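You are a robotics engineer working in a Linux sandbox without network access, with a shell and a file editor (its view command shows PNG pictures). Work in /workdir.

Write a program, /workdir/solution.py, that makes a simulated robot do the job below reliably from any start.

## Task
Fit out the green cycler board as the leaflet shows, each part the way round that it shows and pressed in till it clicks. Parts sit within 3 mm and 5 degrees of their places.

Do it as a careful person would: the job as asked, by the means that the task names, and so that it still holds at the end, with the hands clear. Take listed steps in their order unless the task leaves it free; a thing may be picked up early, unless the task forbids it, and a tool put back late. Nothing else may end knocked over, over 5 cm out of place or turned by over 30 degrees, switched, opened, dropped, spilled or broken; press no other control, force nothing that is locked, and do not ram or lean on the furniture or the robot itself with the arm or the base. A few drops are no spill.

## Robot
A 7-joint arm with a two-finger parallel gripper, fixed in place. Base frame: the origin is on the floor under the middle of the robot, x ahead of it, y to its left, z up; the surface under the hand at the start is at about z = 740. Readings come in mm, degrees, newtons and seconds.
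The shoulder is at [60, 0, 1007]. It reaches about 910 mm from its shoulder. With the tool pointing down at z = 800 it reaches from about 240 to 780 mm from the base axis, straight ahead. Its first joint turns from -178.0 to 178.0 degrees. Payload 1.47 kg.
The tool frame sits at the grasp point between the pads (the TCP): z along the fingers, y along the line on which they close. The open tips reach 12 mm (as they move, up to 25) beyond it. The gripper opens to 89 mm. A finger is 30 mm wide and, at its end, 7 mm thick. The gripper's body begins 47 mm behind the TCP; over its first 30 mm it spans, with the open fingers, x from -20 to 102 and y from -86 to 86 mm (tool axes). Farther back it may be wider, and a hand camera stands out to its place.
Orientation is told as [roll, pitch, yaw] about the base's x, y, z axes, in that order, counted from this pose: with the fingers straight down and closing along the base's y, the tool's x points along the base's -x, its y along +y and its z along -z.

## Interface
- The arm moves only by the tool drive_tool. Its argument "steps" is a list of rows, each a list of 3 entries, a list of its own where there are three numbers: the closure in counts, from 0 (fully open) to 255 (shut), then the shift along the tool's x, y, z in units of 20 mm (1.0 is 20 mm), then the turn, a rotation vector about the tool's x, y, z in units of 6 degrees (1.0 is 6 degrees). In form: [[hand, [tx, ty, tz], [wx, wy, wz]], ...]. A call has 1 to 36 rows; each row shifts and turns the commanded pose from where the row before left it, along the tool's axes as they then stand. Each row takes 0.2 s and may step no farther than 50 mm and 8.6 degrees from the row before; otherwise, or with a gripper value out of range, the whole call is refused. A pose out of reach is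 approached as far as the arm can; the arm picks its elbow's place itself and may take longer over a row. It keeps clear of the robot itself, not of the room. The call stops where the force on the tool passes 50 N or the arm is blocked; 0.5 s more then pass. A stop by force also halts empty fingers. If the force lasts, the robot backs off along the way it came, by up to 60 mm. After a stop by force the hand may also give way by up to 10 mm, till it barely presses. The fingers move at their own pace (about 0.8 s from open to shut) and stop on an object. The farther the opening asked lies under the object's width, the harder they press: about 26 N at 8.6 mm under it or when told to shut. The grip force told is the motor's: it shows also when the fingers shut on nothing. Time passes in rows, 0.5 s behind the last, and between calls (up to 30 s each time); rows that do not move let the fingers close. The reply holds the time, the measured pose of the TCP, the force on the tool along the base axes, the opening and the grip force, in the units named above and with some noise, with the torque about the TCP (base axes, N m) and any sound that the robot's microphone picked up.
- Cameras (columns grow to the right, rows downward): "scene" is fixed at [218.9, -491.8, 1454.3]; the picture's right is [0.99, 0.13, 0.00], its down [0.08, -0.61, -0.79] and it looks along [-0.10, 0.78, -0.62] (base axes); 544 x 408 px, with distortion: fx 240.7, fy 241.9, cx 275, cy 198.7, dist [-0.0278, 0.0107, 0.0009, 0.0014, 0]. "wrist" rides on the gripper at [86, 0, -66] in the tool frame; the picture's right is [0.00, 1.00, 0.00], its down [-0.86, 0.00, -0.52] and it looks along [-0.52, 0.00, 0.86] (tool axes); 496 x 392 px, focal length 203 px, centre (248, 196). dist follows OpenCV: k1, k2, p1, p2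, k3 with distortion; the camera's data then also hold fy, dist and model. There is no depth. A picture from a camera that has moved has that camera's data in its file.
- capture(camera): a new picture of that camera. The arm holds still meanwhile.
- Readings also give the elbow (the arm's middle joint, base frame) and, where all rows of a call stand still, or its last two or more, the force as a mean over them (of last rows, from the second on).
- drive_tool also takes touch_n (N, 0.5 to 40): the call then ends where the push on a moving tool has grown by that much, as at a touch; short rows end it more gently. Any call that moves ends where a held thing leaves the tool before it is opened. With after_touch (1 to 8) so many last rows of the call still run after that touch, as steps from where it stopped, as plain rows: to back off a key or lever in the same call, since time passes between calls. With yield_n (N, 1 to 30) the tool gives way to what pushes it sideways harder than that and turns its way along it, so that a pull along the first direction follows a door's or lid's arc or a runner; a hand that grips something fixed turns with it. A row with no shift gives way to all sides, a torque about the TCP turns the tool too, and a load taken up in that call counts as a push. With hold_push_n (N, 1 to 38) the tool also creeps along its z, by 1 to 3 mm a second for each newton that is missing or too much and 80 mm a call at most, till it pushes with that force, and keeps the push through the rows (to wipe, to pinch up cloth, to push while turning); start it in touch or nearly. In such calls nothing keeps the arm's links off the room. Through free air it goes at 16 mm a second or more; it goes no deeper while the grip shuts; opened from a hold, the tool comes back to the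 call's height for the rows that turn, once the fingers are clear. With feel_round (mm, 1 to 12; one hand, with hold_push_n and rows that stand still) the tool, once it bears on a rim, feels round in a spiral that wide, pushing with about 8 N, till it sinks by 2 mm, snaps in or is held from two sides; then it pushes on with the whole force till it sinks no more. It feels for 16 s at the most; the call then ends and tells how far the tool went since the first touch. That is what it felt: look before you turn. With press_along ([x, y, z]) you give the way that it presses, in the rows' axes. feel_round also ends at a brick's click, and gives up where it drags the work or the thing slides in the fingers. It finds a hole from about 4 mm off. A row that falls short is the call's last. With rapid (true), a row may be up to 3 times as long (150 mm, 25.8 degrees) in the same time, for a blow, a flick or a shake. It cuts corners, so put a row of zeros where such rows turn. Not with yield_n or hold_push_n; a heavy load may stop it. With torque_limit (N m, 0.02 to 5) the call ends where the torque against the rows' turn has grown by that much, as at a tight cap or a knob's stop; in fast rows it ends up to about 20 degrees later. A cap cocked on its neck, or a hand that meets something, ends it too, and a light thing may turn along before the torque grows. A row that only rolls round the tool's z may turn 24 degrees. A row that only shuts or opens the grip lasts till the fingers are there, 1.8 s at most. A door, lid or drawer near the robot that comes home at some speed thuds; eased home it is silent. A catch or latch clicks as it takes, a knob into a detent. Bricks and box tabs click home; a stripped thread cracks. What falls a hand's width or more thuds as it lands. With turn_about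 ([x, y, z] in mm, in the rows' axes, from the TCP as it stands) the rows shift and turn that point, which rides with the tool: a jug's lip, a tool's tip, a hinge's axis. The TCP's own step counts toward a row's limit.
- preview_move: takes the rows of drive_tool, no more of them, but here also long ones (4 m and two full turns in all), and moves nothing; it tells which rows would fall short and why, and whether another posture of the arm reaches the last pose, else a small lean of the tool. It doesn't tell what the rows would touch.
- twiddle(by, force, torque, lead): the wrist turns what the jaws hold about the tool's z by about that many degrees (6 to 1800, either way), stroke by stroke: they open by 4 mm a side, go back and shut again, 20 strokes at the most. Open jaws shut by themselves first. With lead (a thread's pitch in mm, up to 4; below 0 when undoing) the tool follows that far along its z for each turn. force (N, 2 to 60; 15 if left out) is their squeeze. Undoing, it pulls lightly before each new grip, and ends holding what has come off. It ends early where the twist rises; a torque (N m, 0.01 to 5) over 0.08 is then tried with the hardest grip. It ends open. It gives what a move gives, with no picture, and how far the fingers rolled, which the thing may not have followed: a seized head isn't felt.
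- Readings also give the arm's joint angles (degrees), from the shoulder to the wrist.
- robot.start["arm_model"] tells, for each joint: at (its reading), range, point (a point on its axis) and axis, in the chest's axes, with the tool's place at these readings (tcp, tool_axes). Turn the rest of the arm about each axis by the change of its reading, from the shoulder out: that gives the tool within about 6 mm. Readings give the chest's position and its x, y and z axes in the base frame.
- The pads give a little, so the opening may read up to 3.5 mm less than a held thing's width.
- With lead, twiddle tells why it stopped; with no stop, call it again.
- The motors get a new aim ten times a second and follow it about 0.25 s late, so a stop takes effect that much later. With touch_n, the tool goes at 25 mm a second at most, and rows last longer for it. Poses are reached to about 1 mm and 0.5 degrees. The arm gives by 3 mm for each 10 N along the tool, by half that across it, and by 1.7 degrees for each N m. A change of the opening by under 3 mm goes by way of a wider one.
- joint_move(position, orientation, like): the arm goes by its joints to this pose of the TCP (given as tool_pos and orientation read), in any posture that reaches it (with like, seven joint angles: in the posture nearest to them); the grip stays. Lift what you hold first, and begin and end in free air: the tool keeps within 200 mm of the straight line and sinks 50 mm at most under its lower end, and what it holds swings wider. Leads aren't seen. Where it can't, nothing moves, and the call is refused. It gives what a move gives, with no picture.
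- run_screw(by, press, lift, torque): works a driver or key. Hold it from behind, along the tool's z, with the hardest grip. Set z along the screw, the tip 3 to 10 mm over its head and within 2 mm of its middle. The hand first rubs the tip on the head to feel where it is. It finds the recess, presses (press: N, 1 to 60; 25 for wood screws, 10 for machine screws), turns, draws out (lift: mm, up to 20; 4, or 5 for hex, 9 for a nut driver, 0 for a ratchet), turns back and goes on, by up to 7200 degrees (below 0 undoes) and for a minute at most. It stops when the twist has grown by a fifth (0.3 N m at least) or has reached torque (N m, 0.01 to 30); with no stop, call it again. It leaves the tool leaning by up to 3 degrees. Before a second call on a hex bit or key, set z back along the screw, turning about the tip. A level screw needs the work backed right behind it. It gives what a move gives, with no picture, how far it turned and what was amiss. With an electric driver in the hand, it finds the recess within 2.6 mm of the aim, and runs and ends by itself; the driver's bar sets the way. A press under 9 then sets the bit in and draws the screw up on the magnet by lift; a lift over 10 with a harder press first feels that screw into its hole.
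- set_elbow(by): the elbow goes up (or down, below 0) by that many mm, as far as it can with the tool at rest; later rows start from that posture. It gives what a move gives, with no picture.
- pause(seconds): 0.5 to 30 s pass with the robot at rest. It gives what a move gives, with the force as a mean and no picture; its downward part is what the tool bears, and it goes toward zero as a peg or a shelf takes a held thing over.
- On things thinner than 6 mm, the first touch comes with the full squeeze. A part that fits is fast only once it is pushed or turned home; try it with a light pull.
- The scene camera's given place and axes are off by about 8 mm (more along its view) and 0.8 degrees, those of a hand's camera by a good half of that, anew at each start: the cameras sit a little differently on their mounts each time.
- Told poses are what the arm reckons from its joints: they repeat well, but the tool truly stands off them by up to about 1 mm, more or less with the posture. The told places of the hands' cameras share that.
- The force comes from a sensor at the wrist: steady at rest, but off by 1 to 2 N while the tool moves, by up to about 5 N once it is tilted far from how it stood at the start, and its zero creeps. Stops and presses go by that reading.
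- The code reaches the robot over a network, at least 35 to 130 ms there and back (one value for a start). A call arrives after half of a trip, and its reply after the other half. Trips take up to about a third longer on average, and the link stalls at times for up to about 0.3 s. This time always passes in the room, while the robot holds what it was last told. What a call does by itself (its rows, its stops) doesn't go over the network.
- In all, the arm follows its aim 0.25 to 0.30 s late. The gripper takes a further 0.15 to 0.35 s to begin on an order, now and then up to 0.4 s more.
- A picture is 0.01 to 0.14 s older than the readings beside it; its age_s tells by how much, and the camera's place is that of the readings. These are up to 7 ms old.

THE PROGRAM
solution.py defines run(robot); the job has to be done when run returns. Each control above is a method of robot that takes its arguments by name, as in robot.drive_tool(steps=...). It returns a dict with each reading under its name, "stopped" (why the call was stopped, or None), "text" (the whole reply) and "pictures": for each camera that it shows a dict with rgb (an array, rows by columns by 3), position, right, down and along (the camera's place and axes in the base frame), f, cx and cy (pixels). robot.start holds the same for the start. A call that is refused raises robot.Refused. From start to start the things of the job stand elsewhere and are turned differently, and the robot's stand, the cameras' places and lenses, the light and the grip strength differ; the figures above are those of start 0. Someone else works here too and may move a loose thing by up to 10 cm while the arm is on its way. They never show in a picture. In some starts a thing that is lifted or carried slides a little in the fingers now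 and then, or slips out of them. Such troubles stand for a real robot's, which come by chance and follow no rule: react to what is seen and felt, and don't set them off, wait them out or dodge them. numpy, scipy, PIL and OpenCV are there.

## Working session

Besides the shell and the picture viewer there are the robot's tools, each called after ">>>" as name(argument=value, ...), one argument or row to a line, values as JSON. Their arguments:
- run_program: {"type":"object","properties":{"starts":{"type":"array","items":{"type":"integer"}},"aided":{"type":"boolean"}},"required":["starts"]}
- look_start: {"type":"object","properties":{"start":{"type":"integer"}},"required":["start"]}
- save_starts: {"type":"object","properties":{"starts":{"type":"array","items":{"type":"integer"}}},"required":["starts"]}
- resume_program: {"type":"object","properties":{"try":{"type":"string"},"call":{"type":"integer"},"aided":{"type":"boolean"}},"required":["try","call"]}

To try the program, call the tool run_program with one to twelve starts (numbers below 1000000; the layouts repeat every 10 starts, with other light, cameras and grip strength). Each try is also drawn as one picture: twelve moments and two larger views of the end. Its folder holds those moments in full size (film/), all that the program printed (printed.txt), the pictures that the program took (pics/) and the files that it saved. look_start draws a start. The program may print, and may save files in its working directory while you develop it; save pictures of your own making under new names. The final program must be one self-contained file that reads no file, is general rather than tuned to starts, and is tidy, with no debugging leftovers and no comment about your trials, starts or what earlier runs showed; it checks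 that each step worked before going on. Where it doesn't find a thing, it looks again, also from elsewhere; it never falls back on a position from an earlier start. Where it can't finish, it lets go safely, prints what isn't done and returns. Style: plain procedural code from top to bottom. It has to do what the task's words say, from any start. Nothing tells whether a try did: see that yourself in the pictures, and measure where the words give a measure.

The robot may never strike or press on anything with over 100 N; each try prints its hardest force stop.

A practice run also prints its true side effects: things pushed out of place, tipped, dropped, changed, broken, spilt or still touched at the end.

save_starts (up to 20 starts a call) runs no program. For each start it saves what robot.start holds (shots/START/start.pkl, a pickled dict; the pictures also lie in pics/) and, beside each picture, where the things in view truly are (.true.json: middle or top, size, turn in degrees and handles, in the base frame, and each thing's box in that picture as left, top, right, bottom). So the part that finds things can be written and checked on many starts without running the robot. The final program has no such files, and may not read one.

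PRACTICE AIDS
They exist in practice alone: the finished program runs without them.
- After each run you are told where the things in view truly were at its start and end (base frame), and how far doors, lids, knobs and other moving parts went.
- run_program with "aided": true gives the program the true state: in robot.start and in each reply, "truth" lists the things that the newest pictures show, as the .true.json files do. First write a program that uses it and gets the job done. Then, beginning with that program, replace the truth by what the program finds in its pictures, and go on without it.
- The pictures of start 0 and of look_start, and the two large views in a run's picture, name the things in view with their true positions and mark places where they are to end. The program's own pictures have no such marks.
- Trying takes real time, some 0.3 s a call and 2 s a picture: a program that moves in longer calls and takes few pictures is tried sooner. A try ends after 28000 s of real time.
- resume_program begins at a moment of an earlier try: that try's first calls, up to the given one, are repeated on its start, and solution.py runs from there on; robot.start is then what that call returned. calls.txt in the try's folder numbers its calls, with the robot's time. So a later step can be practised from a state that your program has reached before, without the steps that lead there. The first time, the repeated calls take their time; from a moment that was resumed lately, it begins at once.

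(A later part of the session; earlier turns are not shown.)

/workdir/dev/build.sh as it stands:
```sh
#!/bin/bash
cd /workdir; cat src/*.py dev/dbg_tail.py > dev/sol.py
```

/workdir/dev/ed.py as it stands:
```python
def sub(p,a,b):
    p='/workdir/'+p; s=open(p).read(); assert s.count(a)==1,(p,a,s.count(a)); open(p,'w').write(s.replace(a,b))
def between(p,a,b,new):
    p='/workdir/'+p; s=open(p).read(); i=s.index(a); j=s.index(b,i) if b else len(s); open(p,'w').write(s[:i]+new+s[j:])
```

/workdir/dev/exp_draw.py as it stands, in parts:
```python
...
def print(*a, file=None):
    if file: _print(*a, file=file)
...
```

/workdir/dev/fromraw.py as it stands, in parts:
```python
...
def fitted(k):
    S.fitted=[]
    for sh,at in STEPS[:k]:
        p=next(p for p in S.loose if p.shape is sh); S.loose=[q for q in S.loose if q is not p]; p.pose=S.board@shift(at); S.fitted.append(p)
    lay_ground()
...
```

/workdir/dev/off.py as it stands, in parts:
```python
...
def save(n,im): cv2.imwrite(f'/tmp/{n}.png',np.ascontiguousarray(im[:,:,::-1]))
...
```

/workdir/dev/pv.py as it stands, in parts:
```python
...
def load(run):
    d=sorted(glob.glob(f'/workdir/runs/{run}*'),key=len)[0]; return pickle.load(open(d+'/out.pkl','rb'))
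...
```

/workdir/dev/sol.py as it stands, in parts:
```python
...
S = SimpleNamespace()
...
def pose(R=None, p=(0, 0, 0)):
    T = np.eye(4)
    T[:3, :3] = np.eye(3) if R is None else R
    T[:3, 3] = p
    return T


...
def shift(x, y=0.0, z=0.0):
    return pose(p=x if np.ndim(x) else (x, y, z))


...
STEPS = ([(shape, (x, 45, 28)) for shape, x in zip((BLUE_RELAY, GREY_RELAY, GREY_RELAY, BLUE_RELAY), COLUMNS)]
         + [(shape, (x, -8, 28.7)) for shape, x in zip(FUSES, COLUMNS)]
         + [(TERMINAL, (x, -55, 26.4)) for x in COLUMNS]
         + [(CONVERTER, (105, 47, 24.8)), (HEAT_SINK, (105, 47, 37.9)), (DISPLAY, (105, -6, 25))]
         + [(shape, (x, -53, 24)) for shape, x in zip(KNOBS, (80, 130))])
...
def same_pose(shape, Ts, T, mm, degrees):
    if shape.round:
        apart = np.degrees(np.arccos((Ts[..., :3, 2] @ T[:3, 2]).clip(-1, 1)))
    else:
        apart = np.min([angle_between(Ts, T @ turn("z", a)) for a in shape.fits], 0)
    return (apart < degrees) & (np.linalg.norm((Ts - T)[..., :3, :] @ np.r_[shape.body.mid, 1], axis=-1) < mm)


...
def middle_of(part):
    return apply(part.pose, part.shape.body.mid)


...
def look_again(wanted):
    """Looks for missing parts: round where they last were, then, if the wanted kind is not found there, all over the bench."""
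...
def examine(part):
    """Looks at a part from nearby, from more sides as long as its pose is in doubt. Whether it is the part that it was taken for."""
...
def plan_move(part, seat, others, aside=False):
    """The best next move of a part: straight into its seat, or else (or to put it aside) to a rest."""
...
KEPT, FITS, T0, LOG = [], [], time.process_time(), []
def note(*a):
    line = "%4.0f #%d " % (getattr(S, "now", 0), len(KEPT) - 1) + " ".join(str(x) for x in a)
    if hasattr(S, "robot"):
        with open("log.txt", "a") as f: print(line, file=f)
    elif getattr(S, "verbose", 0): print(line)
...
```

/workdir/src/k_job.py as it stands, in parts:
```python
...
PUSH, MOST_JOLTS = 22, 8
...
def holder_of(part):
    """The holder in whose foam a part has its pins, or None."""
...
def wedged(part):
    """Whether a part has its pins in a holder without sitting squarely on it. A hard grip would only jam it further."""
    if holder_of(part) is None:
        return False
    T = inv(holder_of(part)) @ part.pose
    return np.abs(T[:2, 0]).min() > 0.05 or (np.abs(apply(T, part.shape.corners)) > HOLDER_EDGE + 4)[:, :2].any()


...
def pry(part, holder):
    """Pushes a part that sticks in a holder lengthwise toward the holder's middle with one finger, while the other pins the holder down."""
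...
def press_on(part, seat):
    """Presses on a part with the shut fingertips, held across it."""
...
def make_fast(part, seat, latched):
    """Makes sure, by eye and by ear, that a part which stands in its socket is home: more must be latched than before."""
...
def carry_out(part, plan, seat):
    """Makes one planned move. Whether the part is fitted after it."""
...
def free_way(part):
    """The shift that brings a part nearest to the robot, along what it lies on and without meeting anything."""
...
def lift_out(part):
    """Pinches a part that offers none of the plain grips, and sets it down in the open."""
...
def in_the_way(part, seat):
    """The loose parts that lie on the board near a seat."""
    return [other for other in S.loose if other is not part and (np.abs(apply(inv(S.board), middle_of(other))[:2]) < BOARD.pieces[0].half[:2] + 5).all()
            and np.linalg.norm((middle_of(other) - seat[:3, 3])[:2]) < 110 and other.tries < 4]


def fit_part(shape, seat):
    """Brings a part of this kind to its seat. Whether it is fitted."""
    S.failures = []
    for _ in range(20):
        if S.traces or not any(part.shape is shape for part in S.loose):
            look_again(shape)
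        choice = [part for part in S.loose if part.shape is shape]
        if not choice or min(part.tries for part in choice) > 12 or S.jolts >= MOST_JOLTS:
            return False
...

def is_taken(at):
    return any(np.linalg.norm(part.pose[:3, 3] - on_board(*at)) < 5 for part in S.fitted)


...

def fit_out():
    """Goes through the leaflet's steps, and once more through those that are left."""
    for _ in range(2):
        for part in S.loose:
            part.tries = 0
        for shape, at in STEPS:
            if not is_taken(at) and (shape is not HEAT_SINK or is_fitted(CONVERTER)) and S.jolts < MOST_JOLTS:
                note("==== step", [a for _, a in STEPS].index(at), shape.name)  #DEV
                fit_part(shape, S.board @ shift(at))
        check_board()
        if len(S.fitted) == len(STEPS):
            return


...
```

```bash
cd /workdir; for s in 3 6 8; do cat runs/068_start$s/log.txt | cut -c1-200; done
```

```text
 119 #20 stock 17 32 [-2.3  3.8  2.8  0.1 -0.1 -0.1]
 119 #20 draw display [296. 202.   8.] t2 y-171 [-57.  -4.   0.] 55.0
 158 #20    > stopped in row 11: F changed by as much as was asked None [-0.7  0.8  0.4] 0.0
 163 #20 drawn [-55.8  -3.8 -19.9] [-0.9  1.1  3.8]
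 171 #21 refit display 1 [254. 172.  30.] t91 y-147 c-0.72 e0.15 lead 0.03
 177 #22 lost display [254. 172.  30.] t91 y-147
 177 #22 RESULT display False r 918 -> 866 [ 3.7  5.7 15. ] [254. 172.  30.] t91 y-147
 177 #22 draw terminal block [375. -24.   9.] t1 y-16 [-37. -43.   0.] 15.0
 186 #22    > stopped in row 10: F changed by as much as was asked None [-0.4  0.1  0.1] 0.0
 190 #22 drawn [-35.7 -43.9 -21.4] [-0.3  0.  -0.4]
 196 #23 lost terminal block [381. -80.   9.] t1 y-16
 196 #23 RESULT terminal block False r 827 -> 802 [0. 0. 0.] [381. -80.   9.] t1 y-16
 197 #23 end; cpu 39 fitted 0
 120 #20 stock 17 28 [  2.9   2.4 -14.9  -0.1  -0.2   0.5]
 120 #20 draw red knob [367. 125.  -0.] t2 y116 [-49.  29.   0.] 30.0
 155 #20 RESULT red knob True r 875 -> 875 [0. 0. 0.] [367. 125.  -0.] t2 y116
 155 #20 draw heat sink [283. 185.   6.] t1 y6 [-57.  -6.   0.] 35.0
 165 #20    > stopped in row 11: F changed by as much as was asked None [-0.1 -0.3  1. ] 0.0
 169 #20 drawn [-56.7  -5.9 -22.3] [-0.2 -0.9  1.8]
 177 #21 lost heat sink [247. 141.   6.] t1 y6
 177 #21 RESULT heat sink False r 864 -> 807 [0. 0. 0.] [247. 141.   6.] t1 y6
 182 #22 refit converter 5 [369.  64.  10.] t33 y-88 c1.10 e0.65 lead 0.05
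 192 #23 refit converter 5 [369.  64.  11.] t33 y-88 c1.11 e0.68 lead 0.07
 203 #24 refit converter 5 [369.  64.  11.] t33 y-88 c1.10 e0.67 lead 0.05
 213 #25 refit converter 5 [369.  64.  11.] t33 y-88 c1.13 e0.68 lead 0.06
 213 #25 draw converter [369.  64.  11.] t33 y-88 [-32. -47.   0.] 20.0
 226 #26 refit converter 5 [369.  64.  11.] t33 y-88 c1.12 e0.74 lead 0.07
 236 #27 refit converter 5 [369.  64.  11.] t33 y-88 c1.16 e0.73 lead 0.06
 247 #28 refit converter 5 [369.  64.  10.] t33 y-88 c1.07 e0.79 lead 0.09
 256 #29 refit converter 5 [369.  64.  10.] t33 y-88 c1.09 e0.76 lead 0.07
 256 #29 RESULT converter True r 838 -> 838 [-0.2  0.2 -0.2] [369.  64.  10.] t33 y-88
 258 #29 end; cpu 45 fitted 0
 124 #20 stock 17 36 [-3.4 -1.1 -8.6  0.   0.   0.1]
 124 #20 draw terminal block [373. 194.   9.] t3 y134 [-56.  -9.   0.] 35.0
 158 #20    > stopped in row 11: F changed by as much as was asked None [0.4 0.4 0.9] 0.0
 163 #20 drawn [-54.9  -8.6 -25.4] [0.4 0.8 2.9]
 170 #21 lost terminal block [340. 150.   9.] t3 y134
 170 #21 RESULT terminal block False r 906 -> 851 [0. 0. 0.] [340. 150.   9.] t3 y134
 171 #21 end; cpu 36 fitted 0
```

```bash
cd /workdir; python dev/pv.py 068_start3 2 1.3 21 22; cp /tmp/a.png /tmp/b.png; python dev/pv.py 068_start6 2 1.3 21 22; python -c "
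from PIL import Image
a,b=Image.open('/tmp/b.png'),Image.open('/tmp/a.png'); c=Image.new('RGB',(a.width,a.height*2)); c.paste(a,(0,0)); c.paste(b,(0,a.height)); c.save('/tmp/a.png')"; python - <<'E'
import pickle
for s,nm in ((3,'disp'),(6,'heat')):
    d=pickle.load(open(f'/workdir/runs/068_start{s}/out.pkl','rb'))
    for n in (15,18,20,21,22):
        print(s,n,[(e['name'],e['centre'],e.get('yaw'),e.get('tilt')) for e in d['views'][n].get('truth') or [] if nm in e['name']])
E
```

```text
3 15 []
3 18 []
3 20 []
3 21 [('display module', [912.0, 60.0, 749.0], 134.0, 29)]
3 22 [('display module', [912.0, 60.0, 749.0], 134.0, 29)]
6 15 []
6 18 []
6 20 []
6 21 []
6 22 []
```

View /tmp/a.png

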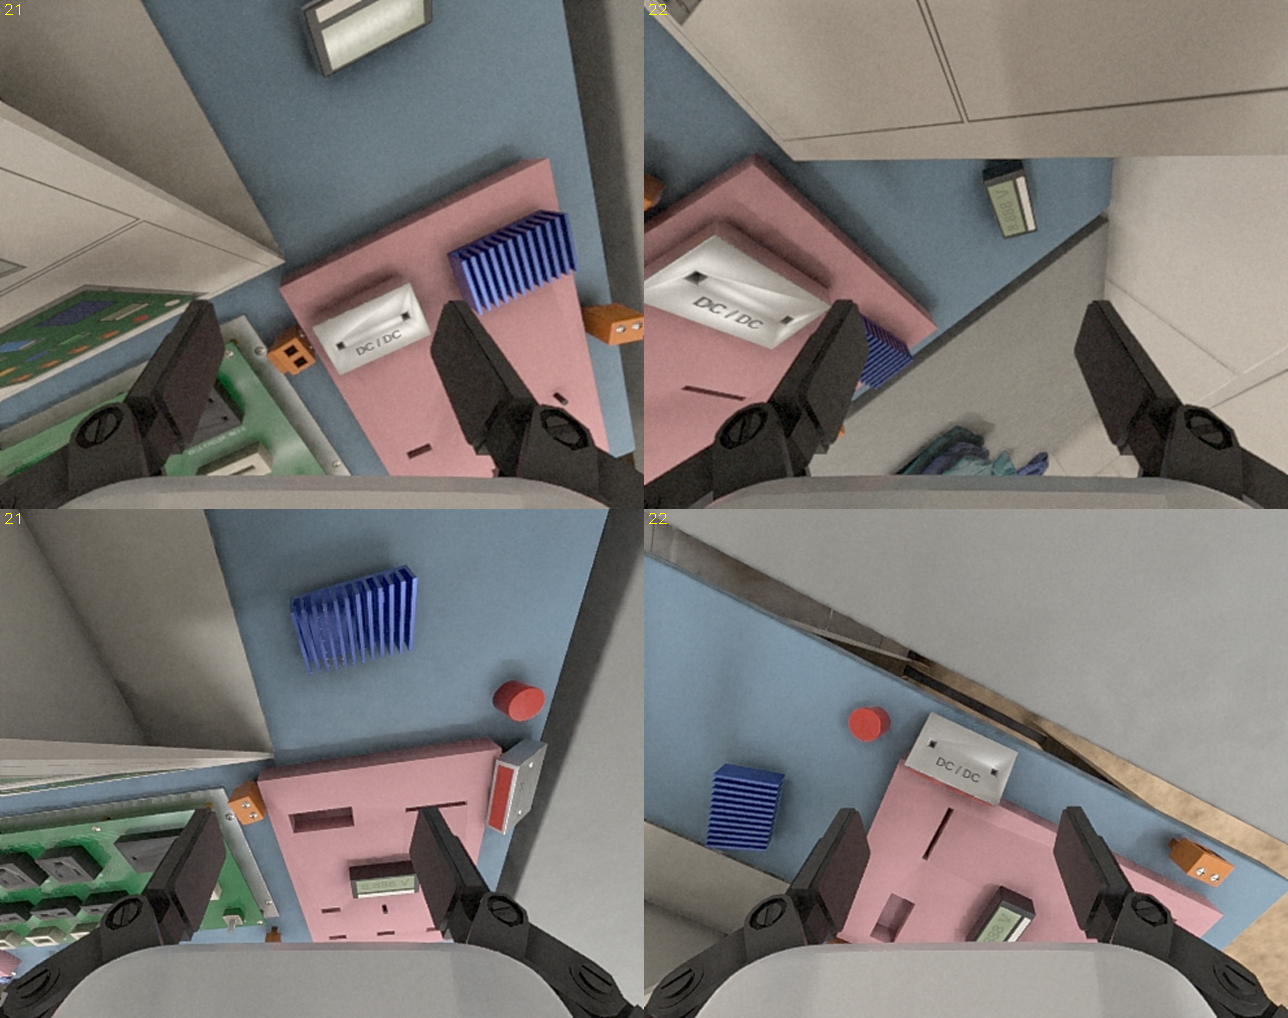

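```bash
cd /workdir; python - <<'E'
import sys; sys.path.insert(0,'dev')
from ed import *
between('src/k_job.py','def free_way(part):','def lift_out(part):','')
E
```

```text
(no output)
```

```bash
cd /workdir; for d in runs/043_* runs/047_* runs/048_start71 runs/060_start81; do echo $d; grep -A400 -E "==== step (12 )?converter" $d/log.txt | grep -E "plan conv|rattle|>|pry" | head -7 | cut -c1-150; done; cat dev/rel.py
```

```text
runs/043_start1
 122 #20 plan converter 1.7 seat [328.  79.  17.] t0 y-86 tilt 10.0 10.0 [46. 46.] carry 0.8 press 1.6
 168 #21 rattle
 222 #25 plan converter 2.7 seat [326.  84.  19.] t12 y-85 tilt 8.0 20.0 [46. 46.] carry 1.1 press 2.3
 258 #27    > stopped in row 5: F changed by as much as was asked None [-0.2 -1.  -0.6] 36.0
 261 #27    > stopped in row 10: it sank and bears again, or is held from two sides snap [ 0.5 -0.6  0.3] 36.0
 298 #30    > stopped in row 7: F changed by as much as was asked None [ 0.2 -0.4  0.2] 34.5
 337 #33    > stopped in row 6: F changed by as much as was asked None [ 0.2 -0.8  0.4] 34.0
runs/043_start11
 126 #20 plan converter 1.7 seat [328.  78.  17.] t1 y-86 tilt 11.0 10.0 [46. 46.] carry 0.8 press 1.6
 170 #21 rattle
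 215 #24 plan converter 1.7 seat [327.  76.  17.] t0 y-88 tilt 10.0 10.0 [46. 46.] carry 0.8 press 1.6
 228 #25 rattle
 282 #29 plan converter 1.7 seat [326.  75.  17.] t0 y-87 tilt 10.0 10.0 [46. 46.] carry 0.8 press 1.6
 293 #30 rattle
 329 #32 plan converter 1.3 seat [326.  76.  17.] t0 y-86 tilt 0.0 0.0 [68. 68.] carry 0.7 press 1.3
runs/043_start21
 128 #20 plan converter 1.7 seat [328.  79.  17.] t1 y-86 tilt 11.0 10.0 [46. 46.] carry 0.8 press 1.6
 172 #21 rattle
 227 #25 plan converter 1.7 seat [328.  76.  16.] t0 y-87 tilt 10.0 10.0 [46. 46.] carry 0.8 press 1.6
 238 #26 rattle
 274 #28 plan converter 1.7 seat [327.  74.  16.] t0 y-88 tilt 10.0 10.0 [46. 46.] carry 0.8 press 1.6
 289 #29 rattle
 336 #32 plan converter 1.7 seat [327.  73.  17.] t0 y-88 tilt 10.0 10.0 [46. 46.] carry 0.8 press 1.6
runs/043_start31
 126 #20 plan converter 1.7 seat [328.  79.  17.] t1 y-86 tilt 10.0 10.0 [46. 46.] carry 0.8 press 1.6
 168 #21 rattle
 223 #25 plan converter 1.7 seat [329.  74.  17.] t0 y-87 tilt 10.0 10.0 [46. 46.] carry 0.8 press 1.6
 233 #26 rattle
 288 #30 plan converter 1.7 seat [328.  74.  17.] t0 y-87 tilt 10.0 10.0 [46. 46.] carry 0.8 press 1.6
 299 #31 rattle
 354 #35 plan converter 1.7 seat [328.  75.  17.] t0 y-87 tilt 10.0 10.0 [46. 46.] carry 0.8 press 1.6
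runs/043_start41
 120 #20 plan converter 1.7 seat [328.  79.  17.] t0 y-86 tilt 10.0 10.0 [46. 46.] carry 0.8 press 1.6
 166 #21 rattle
 221 #25 plan converter 1.2 seat [327.  72.  21.] t7 y-87 tilt 7.0 0.0 [46. 46.] carry 0.6 press 1.1
 235 #26 rattle
 305 #33 plan converter 1.1 seat [326.  70.  17.] t0 y-87 tilt 0.0 0.0 [46. 46.] carry 0.6 press 1.1
 319 #34 rattle
 374 #38 plan converter 1.7 seat [325.  70.  17.] t0 y-87 tilt 10.0 10.0 [46. 46.] carry 0.8 press 1.6
runs/047_start1
 124 #20 plan converter 1.7 seat [328.  79.  17.] t1 y-85 tilt 11.0 10.0 [46. 46.] carry 0.8 press 1.6
 170 #21 rattle
 235 #25 plan converter 1.7 seat [327.  82.  17.] t0 y-86 tilt 10.0 10.0 [46. 46.] carry 0.8 press 1.6
 238 #25 plan converter 1.7 seat [327.  82.  17.] t0 y-86 tilt 10.0 10.0 [46. 46.] carry 0.8 press 1.6
 253 #26 rattle
 316 #30 plan converter 1.7 seat [328.  82.  17.] t0 y-86 tilt 10.0 10.0 [46. 46.] carry 0.8 press 1.6
 353 #32    > stopped in row 4: F changed by as much as was asked None [ 0.  -0.8  0.5] 36.0
runs/047_start11
 126 #20 plan converter 1.1 seat [329.  77.  17.] t2 y-86 tilt 2.0 0.0 [46. 46.] carry 0.6 press 1.1
 169 #21 rattle
 233 #25 plan converter 1.7 seat [327.  75.  17.] t0 y-85 tilt 10.0 10.0 [46. 46.] carry 0.8 press 1.6
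 243 #26 rattle
 306 #30 plan converter 1.7 seat [327.  75.  17.] t0 y-85 tilt 10.0 10.0 [46. 46.] carry 0.8 press 1.6
 337 #32    > stopped in row 6: F changed by as much as was asked None [ 0.8  0.1 -0.4] 35.9
 340 #32    > stopped in row 10: it sank and bears again, or is held from two sides snap [0.1 0.3 0.5] 35.9
runs/047_start21
 128 #20 plan converter 1.7 seat [328.  79.  17.] t1 y-86 tilt 11.0 10.0 [46. 46.] carry 0.8 press 1.6
 174 #21 rattle
 238 #25 plan converter 1.7 seat [327.  77.  17.] t0 y-86 tilt 10.0 10.0 [46. 46.] carry 0.8 press 1.6
 253 #26 rattle
 318 #30 plan converter 1.7 seat [326.  77.  17.] t0 y-86 tilt 10.0 10.0 [46. 46.] carry 0.8 press 1.6
 348 #32    > stopped in row 6: F changed by as much as was asked None [-0.1 -1.3 -0.5] 36.0
 351 #32    > stopped in row 10: it sank and bears again, or is held from two sides snap [ 0.  -0.6  0. ] 36.0
runs/047_start31
 127 #20 plan converter 1.7 seat [328.  79.  17.] t1 y-86 tilt 11.0 10.0 [46. 46.] carry 0.8 press 1.6
 174 #21 rattle
 218 #23 plan converter 1.7 seat [328.  76.  17.] t0 y-86 tilt 10.0 10.0 [46. 46.] carry 0.8 press 1.6
 229 #24 rattle
 274 #26 plan converter 1.7 seat [327.  76.  17.] t0 y-86 tilt 10.0 10.0 [46. 46.] carry 0.8 press 1.6
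 311 #28    > stopped in row 6: F changed by as much as was asked None [0.6 0.4 0.1] 36.0
 314 #28    > stopped in row 10: it sank and bears again, or is held from two sides snap [ 0.  -0.2  0.4] 36.0
runs/047_start41
 166 #22 plan converter 1.7 seat [328.  79.  17.] t0 y-85 tilt 10.0 10.0 [46. 46.] carry 0.8 press 1.6
 180 #23 rattle
 244 #27 plan converter 1.7 seat [327.  78.  17.] t0 y-85 tilt 10.0 10.0 [46. 46.] carry 0.8 press 1.6
 255 #28 rattle
 318 #32 plan converter 1.7 seat [326.  78.  17.] t0 y-86 tilt 10.0 10.0 [46. 46.] carry 0.8 press 1.6
 351 #34    > stopped in row 6: F changed by as much as was asked None [ 0.2 -0.3  0. ] 36.0
 354 #34    > stopped in row 10: it sank and bears again, or is held from two sides snap [0.1 0.  0.5] 36.0
runs/048_start71
 968 #79 plan converter 1.7 seat [328.  80.  17.] t1 y-85 tilt 10.0 10.0 [46. 46.] carry 0.8 press 1.6
 985 #80 rattle
1047 #84 plan converter 1.7 seat [327.  73.  17.] t0 y-87 tilt 10.0 10.0 [46. 46.] carry 0.8 press 1.6
1061 #85 rattle
1105 #87 plan converter 1.7 seat [322.  71.  18.] t1 y-86 tilt 9.0 10.0 [46. 46.] carry 0.8 press 1.6
1154 #91 plan converter 1.7 seat [326.  73.  17.] t1 y-90 tilt 10.0 10.0 [46. 46.] carry 0.8 press 1.6
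1169 #92 rattle
runs/060_start81
 780 #62 plan converter 1.7 seat [328.  79.  17.] t1 y-86 tilt 11.0 10.0 [46. 46.] carry 0.8 press 1.6
 796 #63 rattle
 860 #67 plan converter 1.3 seat [328.  73.  17.] t1 y-87 tilt 1.0 0.0 [68. 68.] carry 0.7 press 1.3
 876 #68 rattle
 938 #72 plan converter 1.7 seat [329.  74.  17.] t1 y-87 tilt 10.0 10.0 [46. 46.] carry 0.8 press 1.6
 980 #75 pry [327.  67.  35.] t180 y-180
1044 #79 plan converter 1.7 seat [324.  70.  17.] t0 y-93 tilt 10.0 10.0 [46. 46.] carry 0.8 press 1.6
import sys; sys.path.insert(0,'/workdir/dev')
from pv import *
for run in sys.argv[1:]:
    o=load(run); S.mount=o['mount']; S.fitted=[]; S.loose=[]; S.clutter=o['clutter']; furnish(o['board'],o['holders']); S.loose=[]; S.fitted=[]; S.held=None; S.tint=np.zeros(3)
    H=max(o['holders'],key=lambda T:T[0,3]); out=[]; groups={}
    for n,c in enumerate(o['views']):
        e=[e for e in c.get('truth') or [] if 'conv' in e['name']]
        k=[tuple(q['centre']) for q in c.get('truth') or [] if 'red knob' in q['name']]
        if n>20 and e and e[0]['centre'][0]>740 and np.linalg.norm(c['told'][:3,3]-e[0]['centre'])<200 and e[0]['tilt']<3 and e[0]['centre'][2]<765: groups.setdefault((tuple(e[0]['centre']),e[0]['yaw']),[]).append(n)
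    Hs=[]
    for (cen,yaw),ns in groups.items():
        views=[vw(o,n) for n in ns]; P=shift(cen[0],cen[1],cen[2]-3)@turn('z',yaw)
        R=inv(H)@shift(781,95,757)@turn('z',-131); H0=P@shift(0,0,757-P[2,3])@inv(R)
        furnish(o['board'],[H0]); views=[stage(v) for v in views]
        Pf=refine(views_round(views,CONVERTER,P[:3,3],55,[]),CONVERTER,P[None],[3,3,2,2,2],(P,np.diag([0,0,1e4,1e8,1e8,0])))[0]
        near=[cut(v,None,None,[(CONVERTER,Pf)]) for v in views]
        Hf=refine(near,HOLDER,H0[None],[4,4,3,2,2],(H0,np.diag([0,0,1e4,1e8,1e8,0])))[0]
        T=inv(Hf)@Pf; out.append("%d(%d): %.1f %.1f %.1f"%(ns[0],len(ns),*T[:2,3],np.degrees(np.arctan2(T[1,0],T[0,0]))))
    print(run," | ".join(out))
```

```bash
cd /workdir; python - <<'E'
import sys; sys.path.insert(0,'dev')
from ed import *
between('src/k_job.py','def fit_part(shape, seat):','def is_taken(at):','''def advance(part, seat):
    """Makes the next move with a part: toward this seat, or with no seat, out of the way. Whether the part is fitted after it."""
    part.tries += 1
    if not examine(part):
        return False
    if seat is not None and part.tries < 7 and np.linalg.norm((part.pose - seat)[:2, 3]) < 2 and same_pose(part.shape, part.pose, seat, 14, 8):
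        latched = S.latched
        press_on(part, seat)
        return make_fast(part, seat, latched - 1)
    if part.tries in (4, 6, 8, 10) and holder_of(part) is not None:
        pry(part, holder_of(part))
        return False
    home = S.board @ shift(next(at for kind, at in STEPS if kind is part.shape)) if seat is None else seat
    plan = plan_move(part, home, [other for other in S.loose if other is not part], seat is None)
    if plan is None:
        lift_out(part)
    return plan is not None and carry_out(part, plan, seat)


def free_wedged():
    """Takes the parts that are wedged in a holder out of it, and sets them down in the open."""
    for _ in range(12):
        part = next((part for part in S.loose if wedged(part) and part.tries < 9), None)
        if part is not None and S.jolts < MOST_JOLTS / 2:
            advance(part, None)


def fit_part(shape, seat):
    """Brings a part of this kind to its seat. Whether it is fitted."""
    S.failures = []
    for _ in range(20):
        if S.traces or not any(part.shape is shape for part in S.loose):
            look_again(shape)
        choice = [part for part in S.loose if part.shape is shape]
        if not choice or min(part.tries for part in choice) > 12 or S.jolts >= MOST_JOLTS:
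            return False
        part = min(choice, key=lambda part: (np.linalg.norm(middle_of(part) - seat[:3, 3]) > 40, part.tries // 3, -part.pose[2, 2]))
        blocking = in_the_way(part, seat)
        if advance(blocking[0], None) if blocking else advance(part, seat):
            return True
    return False


''')
sub('src/k_job.py','''        fit_out()
    except''','''        free_wedged()
        fit_out()
    except''')
E
cat > dev/exp_early.py <<'E'

_photo = photograph
def photograph():
    v = _photo(); t = KEPT[-1].get("truth") or []
    s = [(e["name"][:6], e["centre"], e.get("yaw"), e.get("tilt")) for e in t if "conv" in e["name"]]
    if len(KEPT) > 21 and s != getattr(S, "last", None) and s and s[0][1][0] > 720: note("   truth", s)
    S.last = s
    return v
_print = print
def print(*a, file=None):
    if file: _print(*a, file=file)
def fit_out():
    for shape, at in STEPS[12:13]:
        for p in S.loose: p.tries = 0
        note("==== step", shape.name); ok = fit_part(shape, S.board @ shift(at)); note("result", ok)
E
dev/build.sh; cat dev/sol.py dev/exp_early.py > solution.py
```

```text
(no output)
```

>>> run_program(
  starts=[1,11,71,81,91],
  aided=true,
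)

```text
start 1: the program ran to its end; ended at 291 s after 174 calls; force stops 0; side effects: none; picture: runs/069_start1/film.png
truly, at the start (base frame, mm): blue relay middle [334.0, 633.0, 758.0], turned 33.0 degrees; red fuse middle [397.0, 209.0, 744.0], turned -90.0 degrees; terminal block middle [775.0, 19.0, 753.0], turned -172.0 degrees; grey relay middle [145.0, 472.0, 758.0], turned -175.0 degrees; yellow fuse middle [377.0, 254.0, 748.0], turned -26.0 degrees; terminal block middle [369.0, 157.0, 753.0], turned -145.0 degrees; grey relay middle [325.0, 197.0, 758.0], turned 172.0 degrees; blue fuse middle [377.0, 395.0, 748.0], turned -168.0 degrees; terminal block middle [431.0, 139.0, 753.0], turned -72.0 degrees; blue relay middle [279.0, 271.0, 758.0], turned 164.0 degrees; green fuse middle [384.0, 544.0, 744.0], turned -112.0 degrees; terminal block middle [493.0, 94.0, 753.0], turned -147.0 degrees; converter module middle [781.0, 95.0, 760.0], turned -131.0 degrees; display module middle [508.0, 16.0, 750.0], turned -59.0 degrees; red knob middle [698.0, -6.0, 765.0], turned -10.0 degrees; white knob middle [665.0, -25.0, 765.0], turned -27.0 degrees
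truly, at the end (base frame, mm): blue relay middle [334.0, 633.0, 758.0], turned 33.0 degrees; red fuse middle [397.0, 209.0, 744.0], turned -90.0 degrees; terminal block middle [775.0, 19.0, 753.0], turned -172.0 degrees; grey relay middle [145.0, 472.0, 758.0], turned -175.0 degrees; yellow fuse middle [377.0, 254.0, 748.0], turned -26.0 degrees; terminal block middle [369.0, 157.0, 753.0], turned -145.0 degrees; grey relay middle [325.0, 197.0, 758.0], turned 172.0 degrees; blue fuse middle [377.0, 395.0, 748.0], turned -168.0 degrees; terminal block middle [431.0, 139.0, 753.0], turned -72.0 degrees; blue relay middle [279.0, 271.0, 758.0], turned 164.0 degrees; green fuse middle [384.0, 544.0, 744.0], turned -112.0 degrees; terminal block middle [493.0, 94.0, 753.0], turned -147.0 degrees; converter module middle [600.0, 230.0, 768.0], turned -45.0 degrees; display module middle [508.0, 16.0, 750.0], turned -59.0 degrees; red knob middle [693.0, -9.0, 765.0], turned -14.0 degrees; white knob middle [659.0, -28.0, 765.0], turned -30.0 degrees

start 11: the program ran to its end; ended at 298 s after 175 calls; force stops 0; side effects: none; picture: runs/069_start11/film.png
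truly, at the start (base frame, mm): blue relay middle [334.0, 633.0, 758.0], turned 33.0 degrees; red fuse middle [397.0, 209.0, 744.0], turned -90.0 degrees; terminal block middle [775.0, 19.0, 753.0], turned -172.0 degrees; grey relay middle [145.0, 472.0, 758.0], turned -175.0 degrees; yellow fuse middle [377.0, 254.0, 748.0], turned -26.0 degrees; terminal block middle [369.0, 157.0, 753.0], turned -145.0 degrees; grey relay middle [325.0, 197.0, 758.0], turned 172.0 degrees; blue fuse middle [377.0, 395.0, 748.0], turned -168.0 degrees; terminal block middle [431.0, 139.0, 753.0], turned -72.0 degrees; blue relay middle [279.0, 271.0, 758.0], turned 164.0 degrees; green fuse middle [384.0, 544.0, 744.0], turned -112.0 degrees; terminal block middle [493.0, 94.0, 753.0], turned -147.0 degrees; converter module middle [781.0, 95.0, 760.0], turned -131.0 degrees; display module middle [508.0, 16.0, 750.0], turned -59.0 degrees; red knob middle [698.0, -6.0, 765.0], turned -10.0 degrees; white knob middle [665.0, -25.0, 765.0], turned -27.0 degrees
truly, at the end (base frame, mm): blue relay middle [334.0, 633.0, 758.0], turned 33.0 degrees; red fuse middle [397.0, 209.0, 744.0], turned -90.0 degrees; terminal block middle [775.0, 18.0, 753.0], turned -170.0 degrees; grey relay middle [145.0, 472.0, 758.0], turned -175.0 degrees; yellow fuse middle [377.0, 254.0, 748.0], turned -26.0 degrees; terminal block middle [369.0, 157.0, 753.0], turned -145.0 degrees; grey relay middle [325.0, 197.0, 758.0], turned 172.0 degrees; blue fuse middle [377.0, 395.0, 748.0], turned -168.0 degrees; terminal block middle [431.0, 139.0, 753.0], turned -72.0 degrees; blue relay middle [279.0, 271.0, 758.0], turned 164.0 degrees; green fuse middle [384.0, 544.0, 744.0], turned -112.0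 degrees; terminal block middle [493.0, 94.0, 753.0], turned -147.0 degrees; converter module middle [600.0, 230.0, 768.0], turned -45.0 degrees; display module middle [508.0, 16.0, 750.0], turned -59.0 degrees; red knob middle [698.0, -10.0, 765.0], turned -19.0 degrees; white knob middle [661.0, -27.0, 765.0], turned -28.0 degrees

start 71: the program ran to its end; ended at 1120 s after 677 calls; force stops 0; side effects: none; picture: runs/069_start71/film.png
truly, at the start (base frame, mm): blue relay middle [334.0, 633.0, 758.0], turned 33.0 degrees; red fuse middle [397.0, 209.0, 744.0], turned -90.0 degrees; terminal block middle [775.0, 19.0, 753.0], turned -172.0 degrees; grey relay middle [145.0, 472.0, 758.0], turned -175.0 degrees; yellow fuse middle [377.0, 254.0, 748.0], turned -26.0 degrees; terminal block middle [369.0, 157.0, 753.0], turned -145.0 degrees; grey relay middle [325.0, 197.0, 758.0], turned 172.0 degrees; blue fuse middle [377.0, 395.0, 748.0], turned -168.0 degrees; terminal block middle [431.0, 139.0, 753.0], turned -72.0 degrees; blue relay middle [279.0, 271.0, 758.0], turned 164.0 degrees; green fuse middle [384.0, 544.0, 744.0], turned -112.0 degrees; terminal block middle [493.0, 94.0, 753.0], turned -147.0 degrees; converter module middle [781.0, 95.0, 760.0], turned -131.0 degrees; display module middle [508.0, 16.0, 750.0], turned -59.0 degrees; red knob middle [698.0, -6.0, 765.0], turned -10.0 degrees; white knob middle [665.0, -25.0, 765.0], turned -27.0 degrees
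truly, at the end (base frame, mm): blue relay middle [334.0, 633.0, 758.0], turned 33.0 degrees; red fuse middle [397.0, 209.0, 744.0], turned -90.0 degrees; terminal block middle [781.0, 13.0, 753.0], turned -145.0 degrees; grey relay middle [145.0, 472.0, 758.0], turned -175.0 degrees; yellow fuse middle [377.0, 254.0, 748.0], turned -26.0 degrees; terminal block middle [369.0, 157.0, 753.0], turned -145.0 degrees; grey relay middle [325.0, 197.0, 758.0], turned 172.0 degrees; blue fuse middle [377.0, 395.0, 748.0], turned -168.0 degrees; terminal block middle [431.0, 139.0, 753.0], turned -72.0 degrees; blue relay middle [279.0, 271.0, 758.0], turned 164.0 degrees; terminal block middle [493.0, 94.0, 753.0], turned -147.0 degrees; converter module middle [600.0, 230.0, 768.0], turned -45.0 degrees; display module middle [508.0, 16.0, 750.0], turned -59.0 degrees; red knob middle [589.0, -19.0, 765.0], turned -53.0 degrees; white knob middle [577.0, -4.0, 765.0], turned -52.0 degrees; heat sink middle [809.0, 202.0, 751.0], turned 104.0 degrees

start 81: the program ran to its end; ended at 413 s after 240 calls; force stops 0; side effects: none; picture: runs/069_start81/film.png
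truly, at the start (base frame, mm): blue relay middle [334.0, 633.0, 758.0], turned 33.0 degrees; red fuse middle [397.0, 209.0, 744.0], turned -90.0 degrees; terminal block middle [775.0, 19.0, 753.0], turned -172.0 degrees; grey relay middle [145.0, 472.0, 758.0], turned -175.0 degrees; yellow fuse middle [377.0, 254.0, 748.0], turned -26.0 degrees; terminal block middle [369.0, 157.0, 753.0], turned -145.0 degrees; grey relay middle [325.0, 197.0, 758.0], turned 172.0 degrees; blue fuse middle [377.0, 395.0, 748.0], turned -168.0 degrees; terminal block middle [431.0, 139.0, 753.0], turned -72.0 degrees; blue relay middle [279.0, 271.0, 758.0], turned 164.0 degrees; green fuse middle [384.0, 544.0, 744.0], turned -112.0 degrees; terminal block middle [493.0, 94.0, 753.0], turned -147.0 degrees; converter module middle [781.0, 95.0, 760.0], turned -131.0 degrees; display module middle [508.0, 16.0, 750.0], turned -59.0 degrees; red knob middle [698.0, -6.0, 765.0], turned -10.0 degrees; white knob middle [665.0, -25.0, 765.0], turned -27.0 degrees
truly, at the end (base frame, mm): blue relay middle [334.0, 633.0, 758.0], turned 33.0 degrees; red fuse middle [397.0, 209.0, 744.0], turned -90.0 degrees; terminal block middle [777.0, 16.0, 753.0], turned -161.0 degrees; grey relay middle [145.0, 472.0, 758.0], turned -175.0 degrees; yellow fuse middle [377.0, 254.0, 748.0], turned -26.0 degrees; terminal block middle [369.0, 157.0, 753.0], turned -145.0 degrees; grey relay middle [325.0, 197.0, 758.0], turned 172.0 degrees; blue fuse middle [377.0, 395.0, 748.0], turned -168.0 degrees; terminal block middle [431.0, 139.0, 753.0], turned -72.0 degrees; blue relay middle [279.0, 271.0, 758.0], turned 164.0 degrees; green fuse middle [384.0, 544.0, 744.0], turned -112.0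 degrees; terminal block middle [493.0, 94.0, 753.0], turned -147.0 degrees; converter module middle [600.0, 230.0, 768.0], turned -45.0 degrees; display module middle [508.0, 16.0, 750.0], turned -59.0 degrees; red knob middle [687.0, -24.0, 765.0], turned -40.0 degrees; white knob middle [654.0, -32.0, 765.0], turned -30.0 degrees

start 91: the program ran to its end; ended at 320 s after 185 calls; force stops 0; side effects: none; picture: runs/069_start91/film.png
truly, at the start (base frame, mm): blue relay middle [334.0, 633.0, 758.0], turned 33.0 degrees; red fuse middle [397.0, 209.0, 744.0], turned -90.0 degrees; terminal block middle [775.0, 19.0, 753.0], turned -172.0 degrees; grey relay middle [145.0, 472.0, 758.0], turned -175.0 degrees; yellow fuse middle [377.0, 254.0, 748.0], turned -26.0 degrees; terminal block middle [369.0, 157.0, 753.0], turned -145.0 degrees; grey relay middle [325.0, 197.0, 758.0], turned 172.0 degrees; blue fuse middle [377.0, 395.0, 748.0], turned -168.0 degrees; terminal block middle [431.0, 139.0, 753.0], turned -72.0 degrees; blue relay middle [279.0, 271.0, 758.0], turned 164.0 degrees; green fuse middle [384.0, 544.0, 744.0], turned -112.0 degrees; terminal block middle [493.0, 94.0, 753.0], turned -147.0 degrees; converter module middle [781.0, 95.0, 760.0], turned -131.0 degrees; display module middle [508.0, 16.0, 750.0], turned -59.0 degrees; red knob middle [698.0, -6.0, 765.0], turned -10.0 degrees; white knob middle [665.0, -25.0, 765.0], turned -27.0 degrees
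truly, at the end (base frame, mm): blue relay middle [334.0, 633.0, 758.0], turned 33.0 degrees; red fuse middle [397.0, 209.0, 744.0], turned -90.0 degrees; terminal block middle [777.0, 16.0, 753.0], turned -162.0 degrees; grey relay middle [145.0, 472.0, 758.0], turned -175.0 degrees; yellow fuse middle [377.0, 254.0, 748.0], turned -26.0 degrees; terminal block middle [369.0, 157.0, 753.0], turned -145.0 degrees; grey relay middle [325.0, 197.0, 758.0], turned 172.0 degrees; terminal block middle [431.0, 139.0, 753.0], turned -72.0 degrees; blue relay middle [279.0, 271.0, 758.0], turned 164.0 degrees; terminal block middle [493.0, 94.0, 753.0], turned -147.0 degrees; converter module middle [600.0, 230.0, 768.0], turned -45.0 degrees; display module middle [508.0, 16.0, 750.0], turned -59.0 degrees; red knob middle [679.0, -26.0, 765.0], turned -46.0 degrees; white knob middle [649.0, -35.0, 765.0], turned -32.0 degrees; heat sink middle [809.0, 202.0, 751.0], turned 104.0 degrees; cycler board leaflet middle [638.0, 416.0, 873.0], turned -45.0 degrees
```

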